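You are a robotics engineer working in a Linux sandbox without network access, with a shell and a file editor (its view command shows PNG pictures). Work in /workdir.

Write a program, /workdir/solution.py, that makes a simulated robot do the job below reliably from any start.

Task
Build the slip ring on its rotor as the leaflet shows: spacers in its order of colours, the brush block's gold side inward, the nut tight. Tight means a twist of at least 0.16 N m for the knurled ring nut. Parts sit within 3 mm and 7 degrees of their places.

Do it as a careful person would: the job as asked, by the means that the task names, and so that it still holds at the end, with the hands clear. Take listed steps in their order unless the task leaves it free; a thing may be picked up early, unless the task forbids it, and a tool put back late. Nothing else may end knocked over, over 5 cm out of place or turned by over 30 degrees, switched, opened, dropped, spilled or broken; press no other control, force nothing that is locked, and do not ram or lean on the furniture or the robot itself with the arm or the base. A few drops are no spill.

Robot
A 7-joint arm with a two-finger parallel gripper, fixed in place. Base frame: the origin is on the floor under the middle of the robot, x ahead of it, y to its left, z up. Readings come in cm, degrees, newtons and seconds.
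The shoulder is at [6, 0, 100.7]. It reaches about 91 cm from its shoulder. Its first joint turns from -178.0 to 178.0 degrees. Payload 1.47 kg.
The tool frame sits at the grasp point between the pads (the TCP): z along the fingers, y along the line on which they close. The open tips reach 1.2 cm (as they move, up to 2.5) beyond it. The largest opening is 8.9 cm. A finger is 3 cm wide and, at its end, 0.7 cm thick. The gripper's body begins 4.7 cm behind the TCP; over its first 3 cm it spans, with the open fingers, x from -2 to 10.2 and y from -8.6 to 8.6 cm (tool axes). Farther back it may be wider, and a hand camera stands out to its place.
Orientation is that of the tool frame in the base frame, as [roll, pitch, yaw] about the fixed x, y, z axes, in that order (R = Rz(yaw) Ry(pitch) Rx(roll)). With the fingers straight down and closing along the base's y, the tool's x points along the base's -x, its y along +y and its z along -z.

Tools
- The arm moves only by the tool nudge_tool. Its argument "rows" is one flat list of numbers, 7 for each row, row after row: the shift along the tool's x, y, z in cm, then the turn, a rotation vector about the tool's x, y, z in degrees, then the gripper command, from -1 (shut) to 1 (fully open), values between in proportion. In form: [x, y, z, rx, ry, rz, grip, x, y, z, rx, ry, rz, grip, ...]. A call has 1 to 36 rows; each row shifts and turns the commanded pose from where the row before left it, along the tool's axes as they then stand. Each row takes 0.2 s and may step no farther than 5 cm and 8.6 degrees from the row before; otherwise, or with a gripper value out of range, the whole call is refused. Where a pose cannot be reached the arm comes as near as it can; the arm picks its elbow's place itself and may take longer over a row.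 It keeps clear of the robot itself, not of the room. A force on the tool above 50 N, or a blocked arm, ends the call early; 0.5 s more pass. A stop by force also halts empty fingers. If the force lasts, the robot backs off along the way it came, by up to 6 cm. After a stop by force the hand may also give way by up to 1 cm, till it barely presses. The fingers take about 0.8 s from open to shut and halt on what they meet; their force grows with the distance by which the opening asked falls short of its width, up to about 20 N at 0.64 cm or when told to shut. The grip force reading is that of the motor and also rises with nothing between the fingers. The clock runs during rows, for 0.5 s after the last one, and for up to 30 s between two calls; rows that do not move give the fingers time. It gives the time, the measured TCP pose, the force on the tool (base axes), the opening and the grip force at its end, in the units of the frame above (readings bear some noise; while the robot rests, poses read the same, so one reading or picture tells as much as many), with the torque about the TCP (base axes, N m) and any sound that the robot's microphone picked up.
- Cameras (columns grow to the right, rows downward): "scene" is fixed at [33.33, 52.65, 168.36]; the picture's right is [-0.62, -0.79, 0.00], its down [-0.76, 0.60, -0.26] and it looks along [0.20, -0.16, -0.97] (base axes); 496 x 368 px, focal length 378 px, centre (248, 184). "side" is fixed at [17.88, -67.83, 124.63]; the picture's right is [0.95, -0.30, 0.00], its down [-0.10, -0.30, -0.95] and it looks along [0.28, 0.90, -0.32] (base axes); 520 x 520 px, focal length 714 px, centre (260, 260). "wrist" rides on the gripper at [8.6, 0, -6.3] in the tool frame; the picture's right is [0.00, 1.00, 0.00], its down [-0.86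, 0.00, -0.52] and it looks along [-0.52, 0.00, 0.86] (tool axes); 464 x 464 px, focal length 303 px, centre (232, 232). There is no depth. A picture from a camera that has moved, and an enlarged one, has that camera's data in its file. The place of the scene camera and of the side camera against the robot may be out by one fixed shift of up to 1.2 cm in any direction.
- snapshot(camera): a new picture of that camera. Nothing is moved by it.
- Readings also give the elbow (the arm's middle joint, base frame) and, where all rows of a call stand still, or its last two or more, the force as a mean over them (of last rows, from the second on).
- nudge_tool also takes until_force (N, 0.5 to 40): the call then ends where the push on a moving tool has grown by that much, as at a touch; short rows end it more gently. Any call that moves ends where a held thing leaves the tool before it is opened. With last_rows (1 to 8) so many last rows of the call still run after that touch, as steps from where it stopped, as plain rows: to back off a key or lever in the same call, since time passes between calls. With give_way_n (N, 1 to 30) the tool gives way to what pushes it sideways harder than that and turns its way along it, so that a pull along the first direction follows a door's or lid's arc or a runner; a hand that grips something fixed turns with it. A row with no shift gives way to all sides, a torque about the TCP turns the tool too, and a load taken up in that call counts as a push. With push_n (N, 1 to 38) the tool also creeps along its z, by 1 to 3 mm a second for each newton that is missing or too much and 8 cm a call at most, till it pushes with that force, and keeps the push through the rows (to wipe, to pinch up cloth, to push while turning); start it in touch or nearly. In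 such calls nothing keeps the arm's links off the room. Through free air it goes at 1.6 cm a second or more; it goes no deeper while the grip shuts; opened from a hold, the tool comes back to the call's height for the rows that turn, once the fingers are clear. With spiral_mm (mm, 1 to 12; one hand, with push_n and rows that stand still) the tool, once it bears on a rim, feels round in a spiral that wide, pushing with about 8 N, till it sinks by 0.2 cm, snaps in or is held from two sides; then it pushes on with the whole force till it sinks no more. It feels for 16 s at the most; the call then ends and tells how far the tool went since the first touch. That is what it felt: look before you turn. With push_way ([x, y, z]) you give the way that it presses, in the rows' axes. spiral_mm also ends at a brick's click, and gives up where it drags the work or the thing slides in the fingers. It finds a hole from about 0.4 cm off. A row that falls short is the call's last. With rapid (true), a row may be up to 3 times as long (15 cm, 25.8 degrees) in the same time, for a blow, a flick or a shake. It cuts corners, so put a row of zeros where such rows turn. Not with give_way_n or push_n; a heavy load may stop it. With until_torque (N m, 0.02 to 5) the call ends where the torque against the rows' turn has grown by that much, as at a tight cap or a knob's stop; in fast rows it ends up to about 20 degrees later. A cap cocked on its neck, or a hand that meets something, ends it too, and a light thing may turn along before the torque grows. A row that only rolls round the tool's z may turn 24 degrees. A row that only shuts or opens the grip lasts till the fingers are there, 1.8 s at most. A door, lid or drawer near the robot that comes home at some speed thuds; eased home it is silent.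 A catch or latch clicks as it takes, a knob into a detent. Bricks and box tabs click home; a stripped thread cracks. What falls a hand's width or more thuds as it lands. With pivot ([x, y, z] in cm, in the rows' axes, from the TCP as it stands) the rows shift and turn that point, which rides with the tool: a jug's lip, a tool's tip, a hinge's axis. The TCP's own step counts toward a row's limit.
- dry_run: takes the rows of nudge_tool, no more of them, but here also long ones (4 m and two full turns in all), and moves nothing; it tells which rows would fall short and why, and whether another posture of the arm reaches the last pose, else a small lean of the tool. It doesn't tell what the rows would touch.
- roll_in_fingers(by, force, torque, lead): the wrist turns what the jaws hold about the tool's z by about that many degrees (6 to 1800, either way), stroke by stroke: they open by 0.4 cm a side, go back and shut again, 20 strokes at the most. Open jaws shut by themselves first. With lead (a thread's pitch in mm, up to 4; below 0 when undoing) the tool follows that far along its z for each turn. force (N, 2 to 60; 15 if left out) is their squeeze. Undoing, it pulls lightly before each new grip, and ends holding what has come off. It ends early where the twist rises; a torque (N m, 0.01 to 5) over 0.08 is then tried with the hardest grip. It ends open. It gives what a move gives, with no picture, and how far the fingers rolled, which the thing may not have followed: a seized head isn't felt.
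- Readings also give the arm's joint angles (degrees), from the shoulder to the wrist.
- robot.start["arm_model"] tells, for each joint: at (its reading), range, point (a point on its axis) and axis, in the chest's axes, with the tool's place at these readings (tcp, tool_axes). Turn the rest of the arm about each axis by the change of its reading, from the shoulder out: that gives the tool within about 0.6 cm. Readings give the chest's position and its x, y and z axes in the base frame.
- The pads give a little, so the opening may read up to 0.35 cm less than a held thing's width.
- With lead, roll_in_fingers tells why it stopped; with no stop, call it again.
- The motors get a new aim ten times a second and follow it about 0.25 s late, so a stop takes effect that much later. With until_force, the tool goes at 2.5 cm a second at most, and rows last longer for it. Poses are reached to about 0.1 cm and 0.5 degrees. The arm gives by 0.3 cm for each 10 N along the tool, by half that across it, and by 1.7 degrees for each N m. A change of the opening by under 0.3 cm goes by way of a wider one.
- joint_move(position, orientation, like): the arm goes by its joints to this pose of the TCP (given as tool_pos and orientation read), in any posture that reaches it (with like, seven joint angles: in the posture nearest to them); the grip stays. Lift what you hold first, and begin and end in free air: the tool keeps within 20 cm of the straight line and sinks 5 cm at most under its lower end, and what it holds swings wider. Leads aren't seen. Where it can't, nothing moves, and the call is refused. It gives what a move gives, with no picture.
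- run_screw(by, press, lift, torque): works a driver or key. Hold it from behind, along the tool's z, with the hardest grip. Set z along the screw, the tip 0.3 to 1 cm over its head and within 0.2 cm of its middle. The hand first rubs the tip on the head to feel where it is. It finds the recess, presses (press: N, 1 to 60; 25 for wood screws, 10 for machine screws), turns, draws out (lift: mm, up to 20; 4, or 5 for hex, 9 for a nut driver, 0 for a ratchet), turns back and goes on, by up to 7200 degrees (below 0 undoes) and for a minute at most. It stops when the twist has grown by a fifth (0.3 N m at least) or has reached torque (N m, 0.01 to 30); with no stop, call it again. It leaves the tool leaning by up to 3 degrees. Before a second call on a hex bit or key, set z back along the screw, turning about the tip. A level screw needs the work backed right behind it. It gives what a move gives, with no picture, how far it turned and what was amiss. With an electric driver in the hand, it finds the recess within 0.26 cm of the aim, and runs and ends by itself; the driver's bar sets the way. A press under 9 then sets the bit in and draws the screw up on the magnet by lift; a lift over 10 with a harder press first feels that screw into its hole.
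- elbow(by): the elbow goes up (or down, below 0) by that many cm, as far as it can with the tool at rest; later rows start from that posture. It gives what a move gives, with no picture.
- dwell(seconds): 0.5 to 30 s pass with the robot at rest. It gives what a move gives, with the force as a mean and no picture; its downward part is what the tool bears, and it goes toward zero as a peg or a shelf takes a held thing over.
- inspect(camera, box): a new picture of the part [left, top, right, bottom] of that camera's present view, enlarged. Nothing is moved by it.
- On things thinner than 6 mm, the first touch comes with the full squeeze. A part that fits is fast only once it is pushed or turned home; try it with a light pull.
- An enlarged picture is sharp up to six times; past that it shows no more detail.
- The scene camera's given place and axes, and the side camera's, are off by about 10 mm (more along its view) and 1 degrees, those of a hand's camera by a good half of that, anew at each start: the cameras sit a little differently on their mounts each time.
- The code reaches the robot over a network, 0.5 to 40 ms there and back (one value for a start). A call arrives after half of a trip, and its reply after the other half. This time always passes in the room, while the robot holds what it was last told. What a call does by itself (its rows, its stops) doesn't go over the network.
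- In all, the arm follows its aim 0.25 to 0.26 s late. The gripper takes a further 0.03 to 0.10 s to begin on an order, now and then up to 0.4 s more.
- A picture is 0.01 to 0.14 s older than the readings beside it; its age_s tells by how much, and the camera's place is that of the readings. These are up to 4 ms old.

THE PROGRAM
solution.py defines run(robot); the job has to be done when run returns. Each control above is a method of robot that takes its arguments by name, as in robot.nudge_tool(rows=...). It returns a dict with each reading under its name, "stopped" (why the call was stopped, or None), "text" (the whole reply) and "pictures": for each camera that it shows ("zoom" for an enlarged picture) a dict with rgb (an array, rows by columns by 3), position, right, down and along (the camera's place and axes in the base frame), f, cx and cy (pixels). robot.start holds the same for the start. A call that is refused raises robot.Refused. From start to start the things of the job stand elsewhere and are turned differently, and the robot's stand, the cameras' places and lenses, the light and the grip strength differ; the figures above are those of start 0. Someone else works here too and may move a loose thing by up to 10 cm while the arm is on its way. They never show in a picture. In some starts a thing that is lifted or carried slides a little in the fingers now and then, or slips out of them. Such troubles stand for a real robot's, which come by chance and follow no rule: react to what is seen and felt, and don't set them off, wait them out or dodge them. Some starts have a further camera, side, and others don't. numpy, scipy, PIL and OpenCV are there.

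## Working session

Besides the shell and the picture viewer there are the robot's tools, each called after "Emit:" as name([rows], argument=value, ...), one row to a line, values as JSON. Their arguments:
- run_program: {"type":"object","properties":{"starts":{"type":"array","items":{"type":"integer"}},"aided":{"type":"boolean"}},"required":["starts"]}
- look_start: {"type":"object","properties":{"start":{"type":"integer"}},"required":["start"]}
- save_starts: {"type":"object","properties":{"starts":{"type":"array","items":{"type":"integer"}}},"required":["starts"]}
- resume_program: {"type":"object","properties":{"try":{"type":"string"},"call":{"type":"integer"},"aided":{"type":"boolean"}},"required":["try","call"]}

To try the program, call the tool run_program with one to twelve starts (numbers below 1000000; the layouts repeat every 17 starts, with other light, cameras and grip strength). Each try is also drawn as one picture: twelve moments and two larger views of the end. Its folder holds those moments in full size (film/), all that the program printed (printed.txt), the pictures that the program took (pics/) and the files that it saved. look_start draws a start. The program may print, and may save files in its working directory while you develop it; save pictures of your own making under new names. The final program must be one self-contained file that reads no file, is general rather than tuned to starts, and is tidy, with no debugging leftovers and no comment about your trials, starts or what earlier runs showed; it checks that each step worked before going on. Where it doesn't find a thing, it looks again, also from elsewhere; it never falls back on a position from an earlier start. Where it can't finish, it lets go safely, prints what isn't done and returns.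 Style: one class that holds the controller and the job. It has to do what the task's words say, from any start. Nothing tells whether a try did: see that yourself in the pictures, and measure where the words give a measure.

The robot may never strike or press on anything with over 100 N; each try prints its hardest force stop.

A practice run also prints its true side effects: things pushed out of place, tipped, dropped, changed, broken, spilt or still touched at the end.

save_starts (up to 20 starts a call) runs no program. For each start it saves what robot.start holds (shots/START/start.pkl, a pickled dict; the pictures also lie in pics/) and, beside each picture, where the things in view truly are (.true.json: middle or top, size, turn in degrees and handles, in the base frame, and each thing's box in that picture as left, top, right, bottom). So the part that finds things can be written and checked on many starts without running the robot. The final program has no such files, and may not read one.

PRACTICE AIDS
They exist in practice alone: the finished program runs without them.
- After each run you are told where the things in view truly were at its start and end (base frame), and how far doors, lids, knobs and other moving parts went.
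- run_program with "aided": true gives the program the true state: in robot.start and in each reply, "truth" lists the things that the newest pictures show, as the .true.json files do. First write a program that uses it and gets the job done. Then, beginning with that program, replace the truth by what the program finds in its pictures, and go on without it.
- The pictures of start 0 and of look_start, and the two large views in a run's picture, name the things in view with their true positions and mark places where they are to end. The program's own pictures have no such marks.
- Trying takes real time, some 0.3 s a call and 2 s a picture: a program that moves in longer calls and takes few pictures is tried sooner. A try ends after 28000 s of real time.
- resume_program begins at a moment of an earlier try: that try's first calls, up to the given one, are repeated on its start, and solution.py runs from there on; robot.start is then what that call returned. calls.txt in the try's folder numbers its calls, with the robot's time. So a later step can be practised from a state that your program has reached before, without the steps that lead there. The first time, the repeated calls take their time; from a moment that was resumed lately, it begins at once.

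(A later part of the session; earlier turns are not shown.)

```bash
cd /workdir && sed -n 1,460p src/job.py
```

```text
# The hand

def tool_axes(yaw, tilt):
    """The tool's x, y and z as rows. Yaw is the side of the camera; tilt leans the fingers toward that side."""
    out, c, s = heading(yaw), np.cos(np.radians(tilt)), np.sin(np.radians(tilt))
    return np.array([out * c + UP * s, heading(yaw - 90), out * s - UP * c])


def tip_depth(gap):
    """How far the fingertips reach beyond the TCP; they swing forward on links as they close."""
    return np.sqrt(5.5 ** 2 - (gap / 2 - 0.9) ** 2) - 3.0


def hand_boxes(gap):
    """The hand as boxes in the tool frame: the fingers first, then links, body, camera and wrist."""
    half, tip = gap / 2, tip_depth(gap)
    right = [(-1.55, 1.55, half, half + 0.75, tip - 3.8, tip), (-1.55, 1.55, half, half + 1.4, tip - 4, tip - 1.6),
             (-1.8, 1.8, half, half + 2.6, -4.7, tip - 3.6)]
    left = [(x0, x1, -y1, -y0, z0, z1) for x0, x1, y0, y1, z0, z1 in right]
    return [box for pair in zip(right, left) for box in pair] + [
        (-2, 2, -half - 4.2, half + 4.2, -7.7, -4.7), (2, 10.4, -2.5, 2.5, -7.7, -4.7),
        (2, 12.5, -3, 3, -12, -7.7), (-4.5, 4.5, -6, 6, -20, -7.7)]


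def hand_points(gap):
    grids = [np.meshgrid(*[np.linspace(a, b, int((b - a) / (0.6 if k < 4 else 1.4)) + 2)
                           for a, b in zip(box[::2], box[1::2])]) for k, box in enumerate(hand_boxes(gap))]
    return np.vstack([np.stack(grid, -1).reshape(-1, 3) for grid in grids])


def pinch(point, width, yaw, tilt, dip=0.13):
    """The TCP's place that has the pads' ends just above a point.

    A leaning hand meets it nearer to their lower corners, so that these are at most dip lower.
    """
    lean = abs(np.sin(np.radians(tilt)))
    inset = min(1.5, dip / max(lean, 1e-6))
    edge = np.array([np.copysign(1.5 - inset, -tilt), 0, tip_depth(width)])
    return point + (0.1 + inset * lean) * UP - edge @ tool_axes(yaw, tilt)


class SlipRingJob:
    """Drives the arm and builds the slip ring.

    A step that cannot be done raises RuntimeError; a move in which the held part slips out raises InterruptedError.
    """

    def __init__(self, robot):
        self.robot = robot
        self.shoulder = np.add(robot.start["chest position"], robot.start["arm_model"]["point"][1])
        self.mount = np.zeros(6)    # error of the hand camera's mount
        self.table = BENCH
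        self.foot = None            # the rotor's axis on the bench
        self.front = None           # the direction from the rotor to the leaflet
        self.leaflet = None         # pose of the middle of the leaflet's lower edge
        self.things = []            # what lies loose on the bench
        self.done = []
        self.held = None
        self.opening = FULL_GAP
        self.stack = FLANGE_TOP     # height of what is on the shaft
        self.stand = None           # pose of the brush block's stand once it is empty
        self.housing = None         # pose of the housing once it is on
        self.read(robot.start)

    # Arm and gripper

    def read(self, reply):
        self.position = np.array(reply["tool_pos"], float)
        self.axes = Rotation.from_euler("xyz", reply["orientation"], degrees=True).as_matrix().T
        self.gap = reply["finger_gap"]
        self.joints = reply["joint angles"]
        yaw = np.degrees(np.arctan2(self.axes[1, 0], -self.axes[1, 1]))
        by_joints = self.bearing(self.position) - self.joints[6]
        self.yaw = by_joints + wrap(yaw - by_joints)
        self.tilt = np.degrees(np.arctan2(self.axes[0, 2], -self.axes[2, 2]))
        return reply

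    def bearing(self, point):
        return np.degrees(np.arctan2(point[1] - self.shoulder[1], point[0] - self.shoulder[0]))

    def unwound(self, position, yaw):
        """This yaw as the wrist gets there: by the shorter turn, unless that leads beyond its range."""
        bearing, near = self.bearing(position), self.yaw + wrap(yaw - self.yaw)
        return near if abs(near - bearing) < 184 else bearing + wrap(yaw - bearing)

    def nudge(self, steps, **options):
        grip = 2 * self.opening / FULL_GAP - 1
        rows = [float(value) for step in steps for value in (*step, grip)]
        stopped = self.read(self.robot.nudge_tool(rows=rows, **options))["stopped"]
        if self.held and (self.gap < 0.4 or "left the tool" in str(stopped)):
            self.held = None
            print("A part has slipped out of the fingers.")
            raise InterruptedError("it slipped out of the fingers")
        return stopped

    def move(self, position, yaw=None, tilt=None, step=3.0, **options):
        """Goes in a straight line, bent inward where that is out of reach. Gives the reason if it was stopped."""
        yaw = self.unwound(position, self.yaw if yaw is None else yaw)
        start = np.array([*self.position, self.yaw, self.tilt])
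        way = np.array([*position, yaw, self.tilt if tilt is None else tilt]) - start
        count = int(max(np.linalg.norm(way[:3]) / step, np.linalg.norm(way[3:]) / 7.0)) + 1
        steps, at, axes = [], self.position, self.axes
        for pose in start + way * np.linspace(0, 1, count + 1)[1:, None]:
            turned = tool_axes(*pose[3:])
            for _ in range(3):
                pose[:3] -= max(0, self.stretch(pose[:3], *pose[3:]) - 63.6) * heading(self.bearing(pose))
            shift = pose[:3] - at
            shift *= 4.9 / max(4.9, np.linalg.norm(shift))
            steps.append([*axes @ shift, *Rotation.from_matrix(axes @ turned.T).as_rotvec(degrees=True)])
            at, axes = at + shift, turned
        for first in range(0, count, 36):
            stopped = self.nudge(steps[first:first + 36], **options)
            if stopped:
                return stopped
        return None

    def settle(self, position, yaw, tilt, within=0.07):
        """Corrects the pose until it is in line with its aim."""
        for _ in range(5):
            self.move(position, yaw, tilt)
            if np.linalg.norm((self.position - position)[:2]) < within:
                break
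        return np.linalg.norm(self.position - position) < 0.4

    def lower(self, position, yaw, tilt, force=5, step=0.25):
        """Goes down gently until it arrives or touches. Gives the height that is left."""
        for _ in range(2):
            if self.move(position, yaw, tilt, step, until_force=force) or self.position[2] < position[2] + 0.17:
                break
        return self.position[2] - position[2]

    def set_opening(self, opening):
        self.opening = opening
        self.nudge([np.zeros(6)])

    def cruise_height(self, tilt):
        """The TCP's height at which the hand and its load pass over the shaft."""
        axes = tool_axes(0, tilt)
        lowest = (hand_points(3.0) @ axes)[:, 2].min()
        if self.held:
            lowest = min(lowest, (self.held.origin @ axes)[2] - 0.5)
        return self.table + SHAFT_TOP + 1.5 - lowest

    def rise(self):
        height = self.cruise_height(self.tilt)
        for _ in range(3):
            if self.position[2] < height - 0.5:
                self.move([*self.position[:2], height], step=2.0)

    def travel(self, position, yaw, tilt):
        """Goes up and across to above the position, drawn in where the hand would sweep a leaflet."""
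        self.rise()
        if 50 < abs(self.joints[2]) < 130:
            self.read(self.robot.elbow(by=15))
        above = np.array([*position[:2], max(position[2], self.cruise_height(tilt))])
        hand = hand_points(self.opening)
        for inward in (0, 5, 10, 15):
            first, last = (point - inward * heading(self.bearing(point)) for point in (self.position, above))
            sweep = np.linspace([*first, self.yaw, self.tilt], [*last, self.unwound(last, yaw), tilt], 16)
            if all(self.clearance(pose[:3] + hand @ tool_axes(*pose[3:])) > 0.7 for pose in sweep[1:-1]):
                break
        if inward:
            self.move(first)
            self.move(last, yaw, tilt)
        for _ in range(3):
            self.move(above, yaw, tilt)
            if np.linalg.norm(self.position - above) < 1 and max(abs(wrap(self.yaw - yaw)), abs(self.tilt - tilt)) < 3:
                return True
        return False

    # Choosing poses

    def spot(self, back, left):
        """The place on the bench that far behind the rotor and to its left."""
        return self.foot + back * heading(self.front) + left * heading(self.front + 90)

    def stretch(self, position, yaw, tilt):
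        """How far the wrist is from the shoulder in this pose."""
        along = tool_axes(yaw, tilt)[2]
        out = position - 24.7 * along - self.shoulder
        axial = out @ along
        return np.hypot(axial, np.linalg.norm(out - axial * along) - 7.6)

    def reaches(self, position, yaw, tilt):
        return 20 < self.stretch(position, yaw, tilt) < 62.8

    def strain(self, position, yaw):
        """The cost of a turn near the end of the wrist's range, for which the elbow has to swing aside."""
        return 4 * max(0, abs(wrap(yaw - self.bearing(position))) - 160)

    def credible(self, thing, target):
        """There is only one housing and one brush block, so their weaker sightings are not in the way."""
        if thing.kind not in ("housing", "block"):
            return True
        rivals = [other for other in self.things if other.kind == thing.kind]
        return all(other is not target and other.score < 2 * thing.score for other in rivals)

    def clearance(self, points, target=None):
        """The least distance from these points to what stands on the bench, other than the target."""
        if self.foot is None:
            return np.inf
        posts = [(thing.at, *size) for thing in self.things if thing is not target and self.credible(thing, target)
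                 for size in OUTLINES.get(thing.kind, [SIZES[thing.kind]])]
        boxes = [(upright(*self.spot(back, left), self.front), *size) for back, left, *size in FIXED_BOXES]
        if self.stand is not None and getattr(target, "kind", None) != "block":
            boxes.append((self.stand, 1.7, 2.3, 1.8))
        if target is not self.foot:
            posts += [(self.foot, 0.6, SHAFT_TOP), (self.foot, 2.7, FLANGE_TOP), (self.foot, 2.1, self.stack)]
            if self.housing is not None:
                posts.append((self.foot + POCKET.out * heading(self.housing[3]), 1.5, FLANGE_TOP + HOUSING_HEIGHT))
        height = points[:, 2] - self.table
        gaps = [(np.hypot(*(points - at).T[:2]) - radius, top) for at, radius, top in posts]
        for pose, depth, width, top in boxes:
            back, left, _ = np.abs(pose.axes @ (points - pose.origin).T)
            gaps.append((np.hypot((back - depth).clip(0), (left - width).clip(0)), top))
        room = np.sqrt(min((aside.clip(0) ** 2 + (height - top).clip(0) ** 2).min() for aside, top in gaps))
        for sheet in [self.leaflet] + [upright(*self.spot(*place), self.front) for place in OTHER_LEAFLETS]:
            back, left, _ = sheet.axes @ (points - sheet.origin).T
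            ahead = height * np.sin(LEAN) - back * np.cos(LEAN)
            room = min(room, np.maximum.reduce([ahead, np.abs(left) - LEAFLET.half - 0.5, height - LEAFLET.top]).min())
        return room

    def plan(self, place, options, gap, target=None):
        """The best of the options (cost, yaw, tilt) whose pose place(yaw, tilt) is in reach and clear."""
        hand, best, least = hand_points(gap), None, np.inf
        for cost, yaw, tilt in sorted(options):
            if cost >= least:
                break
            position = place(yaw, tilt)
            above = np.array([*position[:2], max(position[2], self.table + 19)])
            if self.reaches(position, yaw, tilt) and self.reaches(above, yaw, tilt):
                room = self.clearance(position + hand @ tool_axes(yaw, tilt), target)
                cost += 25 * max(0, 2 - room) ** 2 + self.strain(position, yaw)
                if room > 0.15 and cost < least:
                    best, least = (position, yaw, tilt), cost
        return best

    # Looking

    def picture(self, point=None, half=None):
        """A picture from the hand's camera, enlarged to half a width of that many cm round a point if given."""
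        if point is None:
            taken = self.robot.snapshot(camera="wrist")["pictures"]["wrist"]
        else:
            camera = self.camera()
            full = camera.rgb.shape[0]
            size = int(np.clip(2 * half * pixels_per_cm(camera, point), full / 6 + 1, full))
            left, top = np.clip(project(camera, point) - size / 2, 0, full - size).astype(int).tolist()
            taken = self.robot.inspect(camera="wrist", box=[left, top, left + size, top + size])["pictures"]["zoom"]
        view = make_view(taken, self.mount)
        fingers = np.concatenate([box_faces(*box) for box in hand_boxes(self.gap)[:6]])
        view.hidden = cv2.dilate(paint(view, fingers @ self.axes + self.position), np.ones((7, 7)))
        return view

    def camera(self):
        lens = self.robot.start["pictures"]["wrist"]
        axes = np.array([[0, 1, 0], np.cross(GAZE, [0, 1, 0]), GAZE]) @ self.axes
        return make_view(dict(lens, position=self.position + CAMERA @ self.axes, right=axes[0], down=axes[1],
                              along=axes[2]), self.mount)

    def aim(self, point, side, tilt, distance):
        """Points the camera at a point, from as near as it can to that side (from the arm's bearing) and tilt."""
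        def place(yaw, lean):
            return point - (CAMERA + distance * GAZE) @ tool_axes(yaw, lean)

        options = [(abs(turn) + 1.5 * abs(lean), self.bearing(point) + side + turn, tilt + lean)
                   for turn in range(-90, 91, 10) for lean in range(-30, 31, 5) if abs(tilt + lean) <= 40]
        pose = self.plan(place, options, FULL_GAP)
        self.rise()
        self.opening = FULL_GAP
        if pose is None or not self.travel(*pose):
            return False
        if self.position[2] > pose[0][2] + 1:
            self.move(*pose, step=2.0)
        return True

    def find_rotor(self):
        scene = self.robot.start["pictures"].get("scene")
        first = self.bearing(unproject(make_view(scene, self.mount), [scene["cx"], scene["cy"]], self.table)
                             if scene else self.position)
        self.move([*self.position[:2], max(self.position[2], self.table + 32)])
        for radius in (54, 42, 62):
            for turn in (0, 35, -35, 70, -70, 105, -105, 140, -140):
                point = np.append(self.shoulder[:2], self.table) + radius * heading(first + turn)
                if abs(first + turn) < 100 and self.aim(point, 0, 31, 44):
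                    view = self.picture()
                    plate = find_plate(view, self.table)
                    if plate is not None:
                        self.foot = unproject(view, project(view, plate[:3]), self.table)
                        self.front = wrap(plate[3] + 180 * (abs(wrap(plate[3] - self.bearing(plate))) > 90))
                        self.leaflet = upright(*self.spot(16, 0), self.front)
                        return view
        raise RuntimeError("the rotor was not found")

    def calibrate_camera(self, views):
        """Looks at the rotor from all round, which gives its place and the error of the camera's mount."""
        marks = []
        for side, tilt, distance in ((0, 25, 32), (80, 0, 27), (155, -20, 33), (-155, 0, 26), (-80, -10, 33),
                                     (-30, 15, 27), (40, 10, 30), (120, 10, 30), (-120, 0, 30)):
            if not self.aim(self.foot + 3 * UP, side, tilt, distance):
                continue
            views.append(self.picture())
            plate = find_plate(views[-1], self.table)
            if plate is not None:
                marks += filter(None, [sight_flange(self.picture(plate[:3] + FLANGE_MIDDLE * UP, 4.6), plate[:3])])
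            if len(marks) >= 5:
                for within in (2.4, 0.5):
                    rings = [ring for view in views for ring in find_rings(view, self.table)]
                    self.mount, self.foot, misses = calibrate(rings, marks, self.mount, self.table, within)
                    self.table = self.foot[2]
                    for view in views + [mark.view for mark in marks]:
                        remount(view, self.mount)
                if (misses < 0.08).sum() >= 5:
                    self.front = fit_pose(views, PLATE, standing, [*self.foot, self.front], (0.4, 0.2))[0][3]
                    self.leaflet = upright(*self.spot(16, 0), self.front)
                    return
        raise RuntimeError("the hand's camera could not be calibrated")

    def overview(self, left, back=-3, distance=40):
        return [self.picture()] if self.aim(self.spot(back, left), 0, 28, distance) else []

    def read_order(self):
        """Reads the spacers' order from the leaflet until two looks agree, and notes where the leaflet stands."""
        slope = np.array([np.sin(LEAN), 0, np.cos(LEAN)]) @ self.leaflet.axes
        facing = self.front + 180 - self.bearing(self.leaflet.origin)
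        readings = []
        for turn, left, distance in ((-20, -4, 45), (20, -4, 45), (-30, 0, 50),
                                     (30, -8, 50), (-10, -8, 40), (10, 0, 40)):
            middle = self.leaflet.origin + 22 * slope + left * self.leaflet.axes[1]
            if not self.aim(middle - 5 * slope, facing + turn, -30, distance):
                continue
            reading = read_leaflet(self.picture(middle, 25), self.leaflet)
            for earlier in readings if reading else []:
                if earlier.order == reading.order and np.linalg.norm(earlier.view.pos - reading.view.pos) > 6:
                    self.leaflet = leaflet_pose(earlier, reading, self.table)
                    return reading.order
            readings += filter(None, [reading])
        raise RuntimeError("the leaflet could not be read")

    # What lies on the bench

    def on_bench(self, sighting):
        """Whether a sighting lies in the work area, and neither on the leaflet nor on the rotor."""
        offset, view = sighting.top - self.foot, sighting.view
        back, left = offset @ heading(self.front), offset @ heading(self.front + 90)
        behind, beside, _ = self.leaflet.axes @ (sighting.top - self.leaflet.origin)
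        on_leaflet = behind > 0 and abs(beside) < LEAFLET.half + 1
        shaft = project(view, self.foot + np.linspace(0, SHAFT_TOP, 12)[:, None] * UP)
        apart = np.linalg.norm(shaft - project(view, sighting.top), axis=1).min() / pixels_per_cm(view, sighting.top)
        return abs(left) < 48 and -26 < back < 28 and not on_leaflet and apart > 1.8 and np.hypot(back, left) > 3.8

    def notice(self, views):
        """Adds the parts in these views that are not yet listed, the surest first."""
        finders = [(find_rings, 0.6, 0.55)]
        finders += [(find_housings, 1.3, 0.45)] * ("housing" not in self.done)
        finders += [(find_blocks, 1.3, 0.45)] * ("block" not in self.done)
        found = []
        for finder, within, least in finders:
            for seen in group([s for view in views for s in finder(view, self.table) if self.on_bench(s)], within):
                if seen[0].score > least:
                    kind = max((s.kind for s in seen), key=lambda k: sum(s.score for s in seen if s.kind == k))
                    at = np.append(np.median([s.top[:2] for s in seen], 0), self.table)
                    found.append(Record(kind=kind, at=at, score=sum(s.score for s in seen), tries=0))
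        for thing in sorted(found, key=lambda t: -t.score):
            if not self.listed(thing.at):
                self.things.append(thing)

    def listed(self, at, within=2.4):
        return any(np.linalg.norm((at - thing.at)[:2]) < within for thing in self.things)

    def forget(self, thing, alike=False):
        self.things = [other for other in self.things
                       if other is not thing and not (alike and other.kind == thing.kind)]

    def search(self, near=None):
        """Batches of pictures that go over the bench in different ways, first round a place if one is given."""
        if near is not None:
            yield [self.picture() for side in (0, 100, -100) if self.aim(np.append(near[:2], self.table), side, 10, 34)]
        for lefts, back, distance in (((-18, 0, 18), -3, 40), ((28, 9, -9, -28), -6, 34), ((-34, -12, 12, 34), 4, 38)):
            yield [view for left in lefts for view in self.overview(left, back, distance)]

    def take_listed(self, kind, take):
        for _ in range(6):
            likely = [thing for thing in self.things if thing.kind == kind and thing.tries < 3]
            if not likely:
                break
            thing = max(likely, key=lambda t: t.score / 4 ** t.tries)
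            if take(thing):
                self.forget(thing, alike=kind not in RINGS)
                self.held.thing = thing
                return True
            thing.tries += 1
        return False

    def fetch(self, kind, take):
        """Finds a part of this kind and takes it, looking over the bench again when no likely place is left."""
        if self.take_listed(kind, take):
            return True
        for views in self.search():
            self.things = []
            self.notice(views)
            if self.take_listed(kind, take):
                return True
        return False

    # Holding

    def approach(self, thing, pose, width, above):
        """Comes to that far above a grasp pose, having checked from higher up that the way is still clear."""
        self.rise()
        self.opening = width + 1.4
        if pose is None or not self.travel(*pose):
            return False
        self.notice([self.picture()])
        if self.clearance(pose[0] + hand_points(self.opening) @ tool_axes(*pose[1:]), thing) <= 0:
            return False
        return self.lower(pose[0] + above * UP, *pose[1:], step=0.5) < 0.5

    def grasp(self, pose, width, origin, spin=0.0):
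        """Goes down to a grasp pose, shuts the fingers and checks that they hold a part of this width."""
        position, yaw, tilt = pose
        if self.lower(position + 1.5 * UP, yaw, tilt, step=0.5) > 0.5:
            return False
        if not self.settle(position + 1.2 * UP, yaw, tilt, 0.15) or self.lower(position, yaw, tilt) > 0.35:
            return False
        opening = self.opening
        self.set_opening(0)
        if abs(self.gap - width) > 0.4:
            self.set_opening(opening)
            return False
        self.held = Record(origin=self.axes @ (origin - self.position) * [1, 0, 1], width=width,
                           tilt=self.tilt, spin=spin - self.yaw, thing=None)
        return True

    def leave_edge(self):
        """Brings a part that was taken near the bench's front edge farther in, on a slant where there is room."""
        inward = (self.foot - self.position) @ heading(self.front) - 6
        if inward < 3:
            return
        self.move(self.position + 2.5 * UP, step=0.5)
        rim = self.held.origin @ self.axes + SIZES[self.held.thing.kind][0] * heading(np.arange(0, 360, 30))
        body = self.position + np.vstack([rim, hand_points(self.gap) @ self.axes])
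        for way in inward * heading(self.front + np.array([0, 35, -35])) + 4 * UP:
            room = min(self.clearance(body + share * way) for share in (0.25, 0.5, 0.75, 1))
            if room > 1.2 and self.reaches(self.position + way, self.yaw, self.tilt):
                self.move(self.position + way, step=1.5)
                return

    def holds(self):
        return self.held is not None and abs(self.gap - self.held.width) < 0.45

    def release(self):
        self.held = None
        self.set_opening(min(max(self.gap + 1.2, 3.0), FULL_GAP))
        self.rise()

    def set_down(self, at, yaw):
        """Lowers the held part onto a place until it touches."""
```

```bash
cd /workdir && sed -n 460,860p src/job.py
```

```text
        """Lowers the held part onto a place until it touches."""
        position, yaw, tilt = self.carrying_pose(at, yaw)
        if not self.travel(position, yaw, tilt):
            return False
        if self.lower(position + 2.5 * UP, yaw, tilt, step=0.5) < 0.3:
            self.settle(position + 2.4 * UP, yaw, tilt)
            self.lower(position - 1.5 * UP, yaw, tilt, force=3, step=0.15)
        return True

    def put_back(self):
        thing = self.held.thing
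        if thing is not None and self.set_down(thing.at, thing.yaw):
            self.things.append(thing)
        self.release()

    def held_pose(self, p):
        """The pose of a held part from its origin, its turn, and its swing about the line between the pads."""
        swing = Rotation.from_rotvec(self.axes[1] * p[4], degrees=True).as_matrix()
        return Record(origin=np.array(p[:3], float), axes=upright(0, 0, 0, p[3]).axes @ swing.T)

    def fit_held(self, shape, middle, half, turn):
        """One look at the held part. Gives the fit's quality, then the part's origin, spin and tilt in the hand."""
        held = self.held
        guess = np.array([*(self.position + held.origin @ self.axes), self.yaw + held.spin, self.tilt - held.tilt])
        view = self.picture(guess[:3] + middle * UP, half)
        level, swung = (search_pose([view], shape, self.held_pose,
                                    [guess + [0, 0, -drop, 0, swing] for drop in (0, 0.3, 0.6, 1) for swing in swings],
                                    0.8 + middle / 5, [0.5, 0.5, 0.3, turn, slack])
                        for swings, slack in (((0,), 0.01), ((-24, -16, -10, -5, 5, 10, 16, 24), 8)))
        p, quality = swung if swung[1] > level[1] + 0.05 + 0.15 * (1 - swung[1]) else level
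        origin, ray = self.axes @ (p[:3] - self.position), self.axes @ (p[:3] - view.pos)
        if abs(origin[2] - held.origin[2]) < 0.28:    # one view judges depth too poorly to tell so small a slide
            origin += ray * (held.origin[2] - origin[2]) / ray[2]
        return quality, (origin, p[3] - self.yaw, self.tilt - p[4])

    def see_held(self, shape, middle, half, turn, least):
        """Measures how the part sits between the fingers, where it may have slid, swung or turned.

        If it hardly stands out from what lies behind it, the hand turns to see it against the bench.
        """
        fits = [self.fit_held(shape, middle, half, turn)]
        for side in (80, -80):
            if fits[-1][0] > least + 0.17:
                break
            self.move(self.position, self.bearing(self.position) + side)
            fits.append(self.fit_held(shape, middle, half, turn))
        quality, state = max(fits, key=lambda fit: fit[0])
        if quality > least:
            self.held.origin, self.held.spin, self.held.tilt = state
        return quality > least

    def carrying_pose(self, origin, yaw):
        """The tool's pose that has the held part upright with its origin there."""
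        return origin - self.held.origin @ tool_axes(yaw, self.held.tilt), yaw, self.held.tilt

    def insert(self, mouth, depth, yaw, look):
        """Lowers the held part into a mouth by depth, feeling for the way in if it bears on the rim.

        Before each attempt, look() measures the part in the fingers; yaw() is the side of the camera.
        """
        for _ in range(3):
            if not self.travel(*self.carrying_pose(mouth + 1.2 * UP, yaw())) or not look():
                return False
            over, inside = (self.carrying_pose(mouth + height * UP, yaw()) for height in (0.35, -depth))
            self.move([*over[0][:2], self.position[2]], *over[1:])
            if self.lower(*over, step=0.5) > 0.3 or not self.settle(*over):
                continue
            left = self.lower(*inside, force=4, step=0.15)
            if left > 0.2 and self.holds():
                self.nudge([np.zeros(6)] * 4, push_n=8, spiral_mm=3, push_way=(self.axes @ -UP).tolist())
                left = self.position[2] - inside[0][2]
                if 0.2 < left < depth - 0.2:
                    left = self.lower(self.position - left * UP, *inside[1:], force=4, step=0.15)
            if left <= 0.2 or not self.holds():
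                return self.holds()
        return False

    def push_home(self, bottom):
        """Slides the inserted part straight down until its origin is at this height or it touches."""
        origin = self.position + self.held.origin @ self.axes
        if origin[2] > bottom:
            self.lower(self.position + (bottom - origin[2]) * UP, self.yaw, self.held.tilt, force=6, step=0.3)

    def press(self, position, yaw, gap):
        """Presses lightly with the fingertips, down to this position at most."""
        pose = (position + tip_depth(gap) * UP, yaw, 0)
        self.rise()
        self.opening = gap
        if self.travel(*pose) and self.settle(np.append(position[:2], self.position[2]), yaw, 0):
            self.lower(*pose, force=8, step=0.3)
        self.rise()

    def draw_clear(self, middle, target=None):
        """Draws a part that cannot be gripped where it lies into the open, with the shut fingertips on its top."""
        top = middle + (middle[2] - self.table) * UP
        options = [(abs(tilt), self.bearing(top) + turn, tilt)
                   for turn in range(-180, 180, 15) for tilt in range(-40, 41, 10)]
        pose = self.plan(lambda yaw, tilt: pinch(top, 0, yaw, tilt), options, 0, target)
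        self.rise()
        self.opening = 0
        if pose is None or not self.travel(*pose) or self.lower(pose[0] + UP, *pose[1:], step=0.5) > 0.5:
            return
        body = np.vstack([middle, pose[0] + hand_points(0) @ tool_axes(*pose[1:])])
        ways = [way for way in 4 * heading(np.arange(0, 360, 20)) if self.reaches(pose[0] + way, *pose[1:])
                and (middle + way - self.foot) @ heading(self.front) > -12]
        way = max(ways, key=lambda w: sum(self.clearance(body + w * k, target) for k in (0.5, 1)), default=0)
        if self.lower(pose[0] - 1.2 * UP, *pose[1:], force=3, step=0.15) > 0.1:
            self.move(self.position + way, step=0.4, push_n=4, push_way=(self.axes @ -UP).tolist())
        self.rise()

    # The rings

    def ring_grasp(self, thing):
        """Plans a grasp on a ring; in a tight place, with the ring nearer to one edge of the pads."""
        radius = RINGS[thing.kind][0]
        liked = (0, 60, -60)[thing.tries % 3]
        options = [(3 * tilt + 0.1 * abs(turn - liked), self.bearing(thing.at) + turn, tilt)
                   for tilt in range(0, 46, 5) for turn in range(-180, 180, 10)]
        for aside, most in ((0, 45), (0.9, 5), (-0.9, 10)):
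            pose = self.plan(lambda yaw, tilt: pinch(thing.at + aside * heading(yaw), 2 * radius, yaw, tilt),
                             [option for option in options if option[2] <= most], 2 * radius + 1.4, thing)
            if pose is not None:
                break
        return pose

    def take_ring(self, thing):
        """Comes down to a ring, checks from close by where and what it is, and takes it."""
        radius, height = RINGS[thing.kind]
        pose = self.ring_grasp(thing)
        if pose is None:
            self.draw_clear(thing.at + height / 2 * UP, thing)
            self.forget(thing)
            return False
        if not self.approach(thing, pose, 2 * radius, 4):
            return False
        view = self.picture(thing.at + height * UP, 4)
        shape = ring_shape(thing.kind)
        xy, quality = search_pose([view], shape, lambda p: upright(*p, self.table), [thing.at[:2]], 0.8)
        shift = np.append(xy - thing.at[:2], 0)
        if quality < 0.45 or np.linalg.norm(shift) > (0.7 if quality > 0.62 else 0.25):
            self.rise()
            self.forget(thing)
            self.notice([self.picture()])
            return False
        thing.at, thing.yaw = thing.at + shift, pose[1]
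        kind = ring_kind(view, thing.at + height * UP, radius)
        if kind != thing.kind:
            thing.kind = kind
            return False
        return self.grasp((pose[0] + shift, *pose[1:]), 2 * radius, thing.at)

    def put_ring(self, kind):
        """Carries the held ring to the shaft and slides it on as far as the hand can go."""
        low = self.foot + max(self.stack, 5.5) * UP
        options = [(abs(turn), self.bearing(self.foot) + turn, self.held.tilt) for turn in range(-160, 161, 10)]
        pose = self.plan(lambda yaw, _: self.carrying_pose(low, yaw)[0], options, self.gap + 1.2, self.foot)
        yaw = self.bearing(self.foot) if pose is None else pose[1]
        if not self.insert(self.foot + SHAFT_TOP * UP, 0.55 if kind == "nut" else 1.4, lambda: yaw,
                           lambda: self.see_held(ring_shape(kind), 0.5, RINGS[kind][0] + 1.1, 0.01, 0.62)):
            return False
        under_palm = (self.held.origin[2] + 4.7) / np.cos(np.radians(self.tilt)) - 0.8
        self.push_home(self.table + max(self.stack - 0.1, SHAFT_TOP - under_palm))
        return True

    def ring_lift(self, kind):
        """How far above its place a ring of this kind sits on the shaft, or None if it is not seen there."""
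        radius, height = RINGS[kind]
        seat = self.foot + self.stack * UP
        least = 0.75 if kind == "cover" else 0.65    # the housing's rim resembles the cover's
        for turn in (0, 70, -70):
            if turn or abs(self.tilt) > 10 or np.linalg.norm((self.position - seat)[:2]) > 2:
                self.travel(seat, self.bearing(seat) + turn, 0)
            view = self.picture(seat + 1.5 * UP, 4)
            view.hidden |= paint(view, post(0.7, self.stack + height, SHAFT_TOP) + self.foot)
            fits = [fit_pose([view], ring_shape(kind, True), standing, seat + lift * UP, (0.15, 0.1, 0.06),
                             [0.03, 0.03, 0.3]) for lift in (0, 0.3, 0.6)]
            p, quality = max(fits, key=lambda fit: fit[1])
            if quality > least and p[2] > seat[2] - 0.45 and ring_kind(view, p + height * UP, radius) == kind:
                return p[2] - seat[2]
        return None

    def seat_ring(self, kind):
        """Whether the ring is in its place on the shaft, after a light press if it is not at first."""
        lift = self.ring_lift(kind)
        if lift is None or lift > 0.3:
            if self.measure_perched(kind):
                return False
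            self.press(self.foot + max(self.stack + RINGS[kind][1], SHAFT_TOP - 6.8) * UP, self.bearing(self.foot), 1.8)
            lift = self.ring_lift(kind)
        if lift is not None and lift > 0.3:
            raise RuntimeError("it does not go down to its place")
        return lift is not None

    # The housing and the brush block

    def measure(self, shape, middle, seeds, spread, slack, pose_of=standing, least=0.45, turned=0):
        """Fits a part to enlarged views from several sides. Gives its pose, or None, and the views."""
        views = []
        rotor = [post(2.8, 1.8, FLANGE_TOP), post(1.7, 0, self.stack), post(0.7, 0, SHAFT_TOP)]
        covering = np.concatenate(rotor) + self.foot
        if self.stand is not None:
            covering = np.concatenate([covering, STAND @ self.stand.axes + self.stand.origin])
        for side in (125, -125, 60, -60):
            if self.aim(middle, side + turned, -5, 26):
                views.append(self.picture(middle, 5.3 + spread))
                views[-1].hidden |= paint(views[-1], covering)
                if len(views) >= 2:
                    p, quality = search_pose(views, shape, pose_of, seeds, spread, slack)
                    if quality > least:
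                        return p, views
                    if quality < least - 0.2:
                        break
        return None, views

    def measure_housing(self, shape, at, heights):
        seeds = [[*at[:2], self.table + height, turn] for height in heights for turn in range(0, 360, 10)]
        return self.measure(shape, np.array(seeds[0][:3]) + 3.8 * UP, seeds, 1.2, [1, 1, 0.1, 20])[0]

    def tall_grasp(self, target, p, width, height, offset, turns):
        """Plans a grasp on an upright part such that the hand can also turn it to face away from the leaflet.

        The fingertips come to that height on it, offset outward. Turns are the camera's sides, with their costs.
        """
        def place(yaw, tilt):
            return p[:3] + offset * heading(p[3]) + height * UP - tip_depth(width) * tool_axes(yaw, tilt)[2]

        turns = [(turn, cost + 2 * self.strain(self.foot, self.front + 180 + turn)) for turn, cost in turns]
        options = [(3 * abs(tilt) + cost + 0.1 * abs(wrap(p[3] + turn - self.bearing(p))), p[3] + turn, tilt)
                   for turn, cost in turns for tilt in range(-30, 31, 3)]
        return self.plan(place, options, width + 1.4, target)

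    def take_tall(self, thing, shape, p, pose, width, above):
        """Comes down over an upright part, checks that it is still there, and takes it."""
        if not self.approach(thing, pose, width, above):
            return False
        view = self.picture(p[:3] + 4 * UP, 6)
        now, quality = fit_pose([view], shape, standing, p, (0.3, 0.15, 0.08), [0.3, 0.3, 0.02, 1, 0.1, 0.1][:len(p)])
        if quality < 0.35 or np.linalg.norm(now[:2] - p[:2]) > 0.3:
            self.rise()
            self.forget(thing)
            return False
        thing.at, thing.yaw = standing(p).origin, pose[1]
        return self.grasp(pose, width, thing.at, p[3])

    def housing_grasp(self, target, p):
        turns = [(side + turn, 0.5 * abs(turn)) for side in (0, 180) for turn in range(-25, 26, 5)]
        return self.tall_grasp(target, p, 4.2, HOUSING_HEIGHT - 3.2, 0, turns)

    def take_housing(self, thing):
        p = self.measure_housing(HOUSING, thing.at, [0])
        if p is None:
            self.forget(thing)
            return False
        return self.take_tall(thing, HOUSING, p, self.housing_grasp(thing, p), 4.2, 4.2)

    def see_housing(self):
        """Measures the housing on the rotor while its pocket is empty."""
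        self.housing = self.measure_housing(HOUSING_ON_ROTOR, self.foot, [FLANGE_TOP, FLANGE_TOP + 0.6])
        return self.housing

    def housing_turn(self):
        """How far the housing's pocket is from facing away from the leaflet."""
        return abs(wrap(self.housing[3] - self.front - 180))

    def true_up_housing(self, look):
        """Corrects the housing until it is down and faces the right way; look() measures it anew."""
        seat = self.foot + FLANGE_TOP * UP
        for tolerance in (3.2, 3.2, 4, 4.5, 5):
            if self.housing[2] < seat[2] + 0.2 and self.housing_turn() < tolerance:
                return
            p = np.array([*seat[:2], *self.housing[2:]])
            pose = self.housing_grasp(self.foot, p)
            self.rise()
            self.opening = 5.6
            if pose is not None and self.travel(*pose) and self.grasp(pose, 4.2, p[:3], p[3]):
                with suppress(InterruptedError):
                    self.move(*self.carrying_pose(p[:3], self.front + 180 - self.held.spin), until_torque=0.3)
                    self.push_home(seat[2] - 0.1)
                self.release()
            if look() is None:
                break
        raise RuntimeError("the housing does not sit in its place")

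    def put_housing(self, _):
        if not self.insert(self.foot + self.stack * UP, 1.5, lambda: self.front + 180 - self.held.spin,
                           lambda: self.see_held(HOUSING, 5, 5.5, 5, 0.45)):
            return False
        self.push_home(self.table + FLANGE_TOP - 0.1)
        return True

    def seat_housing(self, _):
        if self.see_housing() is None:
            return False
        self.true_up_housing(self.see_housing)
        return True

    def take_block(self, thing):
        """Takes the brush block. Its pose has x toward the silver side, which is to face outward."""
        tips = [(0, 0)] + [tip for angle in (7, -7, 15, -15) for tip in ((angle, 0), (0, angle))]
        seeds = [[*thing.at[:2], self.table + height, turn, *tip]
                 for height in (0.2, 1.1) for turn in range(0, 180, 15) for tip in tips]
        p, views = self.measure(BLOCK_IN_STAND, np.append(thing.at[:2], self.table + 4.2), seeds, 1.6,
                                [1, 1, 0.3, 20, 5, 5], least=0.64)
        if p is None:
            self.forget(thing)
            return False
        faces = [block_face(view, standing(p)) for view in views]
        for turn in (0, 180, 30, 210, -30, 150):
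            if abs(sum(faces)) < 2 and self.aim(p[:3] + 4 * UP, wrap(p[3] + turn - self.bearing(p)), -10, 24):
                faces.append(block_face(self.picture(p[:3] + 4 * UP, 5), standing(p)))
        if abs(sum(faces)) < 2:
            return False
        if sum(faces) > 0:
            p[3:] = p[3] + 180, -p[4], -p[5]
        pose = self.tall_grasp(thing, p, 2.0, BLOCK_HEIGHT - 2.2, 1.05, [(180, 0), (0, 20)])
        if not self.take_tall(thing, BLOCK_IN_STAND, p, pose, 2.0, 3.2):
            return False
        self.stand = self.stand or upright(*standing(p).origin, p[3])
        return True

    def block_lift(self):
        """How far above the pocket's floor the block sits, or None. It also measures the housing's turn anew."""
        seat = self.foot + FLANGE_TOP * UP
        floor = seat + POCKET.floor * UP
        for side in (0, -90, 90, 180):
            seeds = [[*floor + POCKET.out * heading(turn) + lift * UP, turn]
                     for turn in self.front + 180 + side + np.arange(-50, 51, 10) for lift in np.arange(0, 4.5, 0.5)]
            p, views = self.measure(BLOCK_IN_POCKET, floor + 5 * UP, seeds, 0.4, [0.3, 0.3, 0.5, 5],
                                    least=0.55, turned=side)
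            if p is None or abs(np.linalg.norm((p[:3] - floor)[:2]) - POCKET.out) > 0.35:
                continue
            for view in views:
                view.hidden |= paint(view, BLOCK_TOP @ standing(p).axes + p[:3])
            turn = np.degrees(np.arctan2(p[1] - floor[1], p[0] - floor[0]))
            seeds = [[*seat, turn + more] for more in range(-6, 7, 3)]
            housing, quality = search_pose(views, HOUSING_ON_ROTOR, standing, seeds, 0.2, [0.2, 0.2, 0.1, 20])
            self.housing[3] = housing[3] if quality > 0.55 else turn
            return p[2] - floor[2]
        return None

    def put_block(self, _):
        self.move(self.position + 2 * UP, step=0.5)
        slot = self.housing[:3] + POCKET.out * heading(self.housing[3])
        if not self.insert(slot + POCKET.top * UP, 1.2, lambda: self.housing[3] - self.held.spin,
                           lambda: self.see_held(BLOCK_IN_HAND, 3, 4.5, 1, 0.5)):
            return False
        self.push_home(slot[2] + POCKET.floor + 0.5)
        return True

    def seat_block(self, _):
        """Whether the block is down in its pocket, after a light press if need be, with the housing turned right."""
        for _ in range(3):
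            lift = self.block_lift()
            if lift is None:
                return False
            if lift < 0.25:
                self.true_up_housing(self.block_lift)
                return True
            outside = self.foot + (POCKET.out + 0.6) * heading(self.housing[3])
            self.press(outside + (FLANGE_TOP + POCKET.floor + BLOCK_HEIGHT) * UP, self.housing[3] + 90, 0)
        raise RuntimeError("it does not go down in its pocket")

    # The nut

    def grip_nut(self):
        """Takes the nut on the shaft afresh, with the fingertips well above the cover. Tells whether it is there."""
        around = self.foot + (self.stack + 0.55 + tip_depth(3.0)) * UP
        self.opening = 4.4
        if self.position[2] > around[2] + 1.5:
            self.travel(around, self.bearing(around), 0)
            self.settle(np.append(around[:2], self.position[2]), None, 0, 0.15)
            self.lower(around, None, 0)
        self.settle(around, None, 0)
        self.set_opening(0)
        return abs(self.gap - 2 * RINGS["nut"][0]) < 0.4

    def seat_nut(self, kind):
        """Screws the nut down until the twist rises, and checks that it has come to rest on the cover.

        If that has turned the housing, the housing is turned back and the nut is tightened again.
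        """
        for torque in NUT_TORQUES:
            if not self.grip_nut():
                self.release()
                return False
            reply = self.read(self.robot.roll_in_fingers(by=540, force=15, torque=torque, lead=NUT_PITCH_MM))
            if "rose to the torque" not in reply["text"]:
                continue
            self.release()
            lift = self.ring_lift(kind)
            if lift is not None and lift < 0.4:
                if self.block_lift() is None:
                    raise RuntimeError("it is tight, but the brush block is no longer seen in its pocket")
                if self.housing_turn() < 4:
                    return True
                self.true_up_housing(self.block_lift)
        self.release()
        raise RuntimeError("it does not get tight")

    # Parts that have fallen
```

```bash
cd /workdir && sed -n 860,1120p src/job.py
```

```text
    def fallen_pose(self, kind, p, views, floor):
        """A fallen part's pose from a fit, with its middle and whether it stands; None if its colour is wrong."""
        half = SIZES[kind][1] / 2
        if kind == "block" and p[4] > 30 and sum(block_end(view, leaning(p, half)) for view in views) < 0:
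            p[3:] = p[3] + 180, 180 - p[4], -p[5]
        pose = leaning(p, half)
        colour = kind if kind in HUES else None
        if kind in RINGS and all(ring_colour(view, p[:3], pose.axes) != colour for view in views):
            return None
        lean, lift = (21, 1.3) if kind == "block" else (7, 0.3)
        stands = abs(pose.axes[2, 2]) > np.cos(np.radians(lean)) and p[2] < self.table + half + lift
        return Record(**vars(pose), middle=p[:3], stands=stands, floor=floor)

    def measure_fallen(self, kind, at):
        """The pose of a part that rests on the bench near this place in any way, or None.

        Seen edge on, a ring is much like any pair of straight edges, so it has to show from other sides too.
        """
        shape, rests = resting_ways(kind)
        half = SIZES[kind][1] / 2
        seeds = [[*at[:2], self.table + height, way, lean, spin]
                 for height, lean, spin in rests for way in range(0, 360, 15)]
        spread, least = (1.3, 0.72) if kind in RINGS else (4.6, 0.47)

        def look(turned):
            return self.measure(shape, np.append(at[:2], self.table + 1.5), seeds, spread, FALLEN_SLACK,
                                lambda p: leaning(p, half), least, turned)

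        p, views = look(0)
        if p is None or np.linalg.norm(p[:2] - self.foot[:2]) < max(half + 1, 3.2):
            return None
        if kind in RINGS and any(edge_on(view, leaning(p, half)) for view in views):
            again = look(90)[0]
            if again is None or np.linalg.norm(again[:3] - p[:3]) > 0.6:
                return None
        return self.fallen_pose(kind, p, views, self.table)

    def measure_perched(self, kind):
        """The pose of a ring that stands on top of the stack and leans on the shaft, or None.

        The rotor's own round edges resemble a ring, so only a very good fit counts.
        """
        shape, rests = resting_ways(kind)
        top = self.foot + self.stack * UP
        views = [self.picture(top + 1.5 * UP, 5) for side in (-140, -70, 0, 70, 140) if self.aim(top, side, -5, 26)]
        best, least = None, 0.79
        for way in range(0, 360, 45) if len(views) >= 2 else ():
            facing = sorted(views, key=lambda view: -view.pos @ heading(way))[:2]
            seeds = [[*top + 1.1 * heading(way) + height * UP, way + turn, lean, 0]
                     for height, lean, _ in rests if lean > 20 for turn in (-15, 0, 15)]
            p, quality = search_pose(facing, shape, lambda p: leaning(p, RINGS[kind][1] / 2), seeds, 0.9, FALLEN_SLACK)
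            if quality > least and p[4] > 20:
                best, least = self.fallen_pose(kind, p, facing, top[2]), quality
        return best

    def likely_places(self, kind, near, views):
        """Where a fallen part may lie, the likeliest first. Listed things come late, but it may lie on one."""
        count = len(self.things)
        self.notice(views)
        places = [(0.5, thing.at) for thing in self.things[count:] if thing.kind == kind]
        self.things[count:] = [thing for thing in self.things[count:] if thing.kind in RINGS and thing.kind != kind]
        strays = group([s for view in views for s in find_strays(view, self.table) if self.on_bench(s)], 1.5)
        places += [(seen[1].score, (seen[0].top + seen[1].top) / 2) for seen in strays if len(seen) > 1]
        costs = [np.linalg.norm((at - near)[:2]) - 100 * score + 30 * self.listed(at) for score, at in places]
        return [places[index][1] for index in np.argsort(costs)]

    def fallen_poses(self, kind, near):
        """Measures the likely places one by one, with the top of the stack first for a ring that was lost over it."""
        if kind in RINGS and np.linalg.norm((near - self.foot)[:2]) < 4:
            yield self.measure_perched(kind)
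        tried = []
        for views in self.search(near):
            limit = len(tried) + 8
            for at in self.likely_places(kind, near, views):
                if len(tried) < limit and all(np.linalg.norm((at - other)[:2]) > 1 for other in tried):
                    tried.append(at)
                    yield self.measure_fallen(kind, at)
            if kind in RINGS:
                yield self.measure_perched(kind)

    def find_fallen(self, kind, near, missed):
        """Looks for a part, first round this place. It passes over what the fingers have twice failed to take."""
        for pose in self.fallen_poses(kind, near):
            if pose is None or pose.stands and self.listed(pose.middle, 1.0):
                continue
            if pose.stands or sum(np.linalg.norm(pose.middle - other) < 2 for other in missed) < 2:
                return pose
        raise RuntimeError("it was not found")

    def fallen_grasp(self, kind, grip, width, way, lean):
        """Plans a grasp on a part that leans that way. Also gives the hand's tilt that sets it upright, or None.

        A ring need only be tipped so far that it falls flat.
        """
        steepest, spare = (45, 45) if kind in RINGS else (70, 2)

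        def upright_tilt(yaw, tilt):
            needed = tilt + lean * np.cos(np.radians(yaw - way))
            return np.clip(needed, -35, steepest) if -35 - spare <= needed <= steepest + spare else None

        point = np.append(grip[:2], max(self.table, grip[2] - (1.6 if lean > 45 else 0.45)))
        dip = max(0.13, 0.4 * (grip[2] - point[2]))
        turns = range(0, 360, 15) if lean < 12 else (0, 7, -7, 180, 187, 173)
        options = [(abs(tilt) + lean * abs(heading(turn)[1]) + 150 * (upright_tilt(way + turn, tilt) is None),
                    way + turn, tilt) for turn in turns for tilt in range(-35, 41, 5)]
        pose = self.plan(lambda yaw, tilt: pinch(point, width, yaw, tilt, dip), options, width + 1.2)
        return pose, pose and upright_tilt(*pose[1:])

    def take_fallen(self, kind, pose):
        """Takes a fallen part across its width, by its top end if it can. Gives how it is held, or None."""
        axis = pose.axes[2] * (-1 if kind in RINGS and pose.axes[2, 2] < 0 else 1)
        lean, way = np.degrees([np.arccos(axis[2]), np.arctan2(axis[1], axis[0])])
        if kind in RINGS:
            radius, height = RINGS[kind]
            grips = [(2 * radius, height / 2, 0)] + ([(height, height / 2, 90)] if lean > 70 else [])
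        elif kind == "housing":
            grips = [(4.2, height, 0) for height in (7.4, 8.2, 4.0, 0.5) if height > 7 or abs(pose.axes[0, 2]) > 0.9]
        else:
            grips = [(2.0 if abs(pose.axes[1, 2]) < 0.7 else 0.8, height, 0) for height in (5.0, 6.2, 3.3, 1.6, 0.4)]
        for width, height, turn in grips:
            grip = pose.origin + height * pose.axes[2]
            grasp, tipped = self.fallen_grasp(kind, grip, width, way + turn, lean)
            if grasp is None:
                continue
            tipping = tipped is not None and height >= grips[0][1] and not turn
            below = np.append(grip[:2], pose.floor)
            self.rise()
            self.opening = width + 1.2
            if not self.travel(*grasp) or not self.grasp(grasp, width, pose.origin if tipping else below):
                return None
            self.held.tilt = tipped if tipping else grasp[2]
            ends = pose.origin - below + np.outer([grips[0][1], 0], pose.axes[2])
            return Record(tipping=tipping, below=below, ends=ends, width=grips[0][0], yaw=grasp[1], tilt=grasp[2],
                          way=way, lean=lean)
        self.draw_clear(pose.middle)
        return None

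    def set_upright(self, kind, hold):
        """Tips a part that was picked up lying until it is upright, and lowers it onto a free spot.

        Where it lies too awkwardly for that, it is only laid down again in a better way.
        """
        width = hold.width

        def lies_well(at, yaw):
            top, foot = at + hold.ends @ upright(0, 0, 0, yaw - hold.yaw).axes
            return (self.clearance(np.linspace(top, foot, 4)) > width
                    and self.fallen_grasp(kind, top, width, hold.way + yaw - hold.yaw, hold.lean)[1] is not None)

        def cost(at):
            return 0.1 * abs(np.linalg.norm(at - self.shoulder) - 62) - min(self.clearance(at[None]), 7)

        spots = [self.spot(back, left) for back in (-6, -1, 4, 9) for left in (9, 13, 17, 21, -9, -13, -17, -21)]
        spots = [at for at in spots + [hold.below] if self.clearance(at[None]) > SIZES[kind][0] + 0.5]
        for at in sorted(spots, key=cost):
            turns = range(-30, 31, 15) if hold.tipping else range(-160, 161, 20)
            options = [(abs(turn), self.bearing(at) + turn, self.held.tilt) for turn in turns
                       if hold.tipping or lies_well(at, self.bearing(at) + turn)]
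            down = self.plan(lambda yaw, _: self.carrying_pose(at, yaw)[0], options, width + 1.4)
            if down is not None and self.travel(down[0], down[1], hold.tilt) and self.set_down(at, down[1]):
                return
        self.held.origin, self.held.tilt = self.held.origin * 0, hold.tilt
        self.set_down(hold.below + tip_depth(width) * UP, hold.yaw)

    def retrieve(self, kind, near):
        """Finds a part that has fallen and lists it, once it stands upright on the bench."""
        missed = []
        for _ in range(12):
            pose = self.find_fallen(kind, near, missed)
            if pose.stands:
                self.things.append(Record(kind=kind, at=np.append(pose.middle[:2], self.table), score=9.0, tries=0))
                return
            with suppress(InterruptedError):
                hold = self.take_fallen(kind, pose)
                if hold is None:
                    missed.append(pose.middle)
                else:
                    self.set_upright(kind, hold)
            near = self.position + tip_depth(self.gap) * self.axes[2]
            self.release()
            self.move(self.position, tilt=0)
        raise RuntimeError("it has fallen and could not be set upright")

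    # The job

    def survey(self):
        views = [self.find_rotor()]
        views += self.overview(18) + self.overview(-17)
        self.calibrate_camera(views)
        order = self.read_order()
        self.notice(views)
        return order

    def add(self, kind):
        """Takes a part, puts it in and checks its seat. One that slips out or does not go in is taken again."""
        take, put, seat = {"housing": (self.take_housing, self.put_housing, self.seat_housing),
                           "block": (self.take_block, self.put_block, self.seat_block),
                           "nut": (self.take_ring, self.put_ring, self.seat_nut),
                           }.get(kind, (self.take_ring, self.put_ring, self.seat_ring))
        for _ in range(8):
            if not self.fetch(kind, take):
                self.forget(Record(kind=kind), alike=True)
                self.retrieve(kind, self.foot)
                continue
            with suppress(InterruptedError):
                self.leave_edge()
                if not put(kind):
                    self.put_back()
                    continue
            left_at = self.position
            self.release()
            if np.linalg.norm((left_at - self.foot)[:2]) < 7 and seat(kind):
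                self.stack += RINGS[kind][1] if kind in RINGS else 0
                self.done.append(kind)
                return
            self.retrieve(kind, left_at)
        raise RuntimeError("it could not be put in its place")

    def withdraw(self):
        with suppress(InterruptedError):
            if self.held:
                self.put_back()
        self.rise()
        self.move([*self.position[:2], max(self.position[2], self.table + 26)])

    def run(self):
        steps = ["the whole slip ring"]
        try:
            first, second, third, fourth = self.survey()
            steps = ["bearing", first, "brass", second, "brass", third, "brass", fourth, "bearing",
                     "housing", "block", "cover", "nut"]
            while steps:
                self.add(steps[0])
                steps.pop(0)
            print("The slip ring is built and its nut is tight.")
        except (RuntimeError, InterruptedError, self.robot.Refused) as trouble:
            print(f"Stopped at {steps[0]}: {trouble}. Not done: {', '.join(steps)}.")
        self.withdraw()


def run(robot):
    SlipRingJob(robot).run()
```

View /workdir/runs/038_start8007/film/06_505s.png

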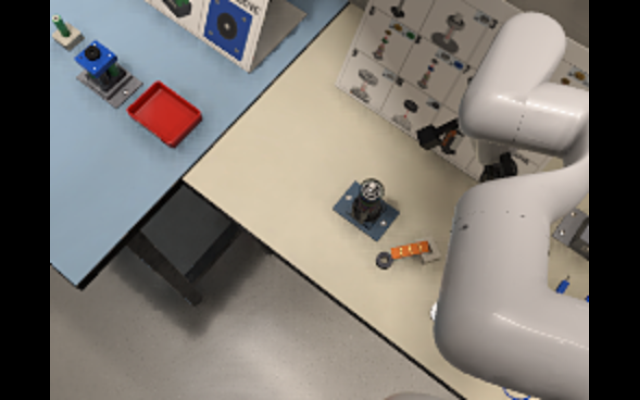

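```bash
cd /workdir && python3 -c "
from PIL import Image
import glob
d='runs/038_start8007/pics/'
names=['299_zoom','301_wrist','303_zoom','311_zoom','317_zoom','322_zoom','334_zoom','336_zoom']
W=Image.new('RGB',(4*400,2*400))
for i,n in enumerate(names):
    W.paste(Image.open(d+n+'.png').convert('RGB').resize((400,400)),((i%4)*400,(i//4)*400))
W.save('/tmp/m1.png')
"; cat build.py; cat lg.py | head -40
```

```text
import sys
src=open('src/vision.py').read()+open('src/job.py').read()
if len(sys.argv)>1 and sys.argv[1]=='final':
    open('solution.py','w').write(src)
else:
    main=open(sys.argv[1]).read() if len(sys.argv)>1 else 'def DEV_MAIN(job): job.run()\n'
    tr=open('src/trace.txt').read()
    open('solution.py','w').write(src+'\n'+tr+'\n'+main+open('src/devtail.py').read())
compile(open('solution.py').read(),'s','exec')
import sys,re,glob
# lg.py RUN... : only the noteworthy lines of each log
for run in [r for a in sys.argv[1:] for r in sorted(glob.glob(f'runs/{a}*'))]:
    out=[]; lifts=[]; view=''; nut=[]; faces=[]; turns=[]
    L=open(run+'/log.txt').read().split('\n')
    for i,l in enumerate(L):
        m=re.search(r'view(\d+)$',l); view=m[1] if m else view
        note=None
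        if l.startswith('HELD'):
            m=re.search(r'(True|False) .*moved \[([^\]]*)\] tilt \S+ \((\S+)\) spin (\S+) .*q (\S+)',l); d=[abs(float(x)) for x in m[2].split()]
            if m[1]=='False' or max(d)>0.3 or abs(float(m[3]))>3 or abs(float(m[4]))>3.5 or float(m[5])<0.62: note=l
        elif l.startswith('ring_lift'):
            v=l.split('-> ')[1]; lifts.append(v)
            if v=='None' or abs(float(v))>0.25: note=l
        elif l.startswith('HOUSING TURN'): turns.append(l.split()[-1])
        elif l.startswith('block_face'): faces.append(l.split('-> ')[1][:2])
        elif re.match(r'(take_\w+|insert|put_ring|grasp|approach).*-> False|(ring_grasp|tall_grasp|read_leaflet).*-> None|press|put_back|draw_clear|block_lift.*(None|[1-9]\.|0\.[2-9])|measure.*\(None|Trace|\w*Error',l): note=l
        elif l.startswith('NEW') and any(x.startswith('NEW') for x in L[:i]): note=l[:70]
        elif 'roll_' in l: nut.append(re.sub(r'.*fingers rolled: (\S+).*?(stopped: .*)?$',r'\1 \2',l).strip()[:60])
        elif l.startswith('  #') and 'elbow' not in l and re.search('heard|spiral|out of reach|left|blocked|above|limit',l): note=re.sub(r" j\[[^]]*\]|'push_way[^}]*| F\[[^]]*\]",'',l)
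        if note: out.append(f' L{i} v{view} '+note.strip().replace('kind=','')[:140])
    hs=[re.search(r'-> \(\[([^\]]*)\]',l) for l in L if l.startswith('measure')]
    print('==',run[5:],open(run+'/printed.txt').read().strip()[-150:].replace('The slip ring is built and its nut is tight.','ok'),'turns',*turns); print(' nut',nut) if len(nut) not in (4,5) or 'rose' not in nut[-1] else 0; [print(o) for o in out[:int(__import__('os').environ.get('N',14))]]
```

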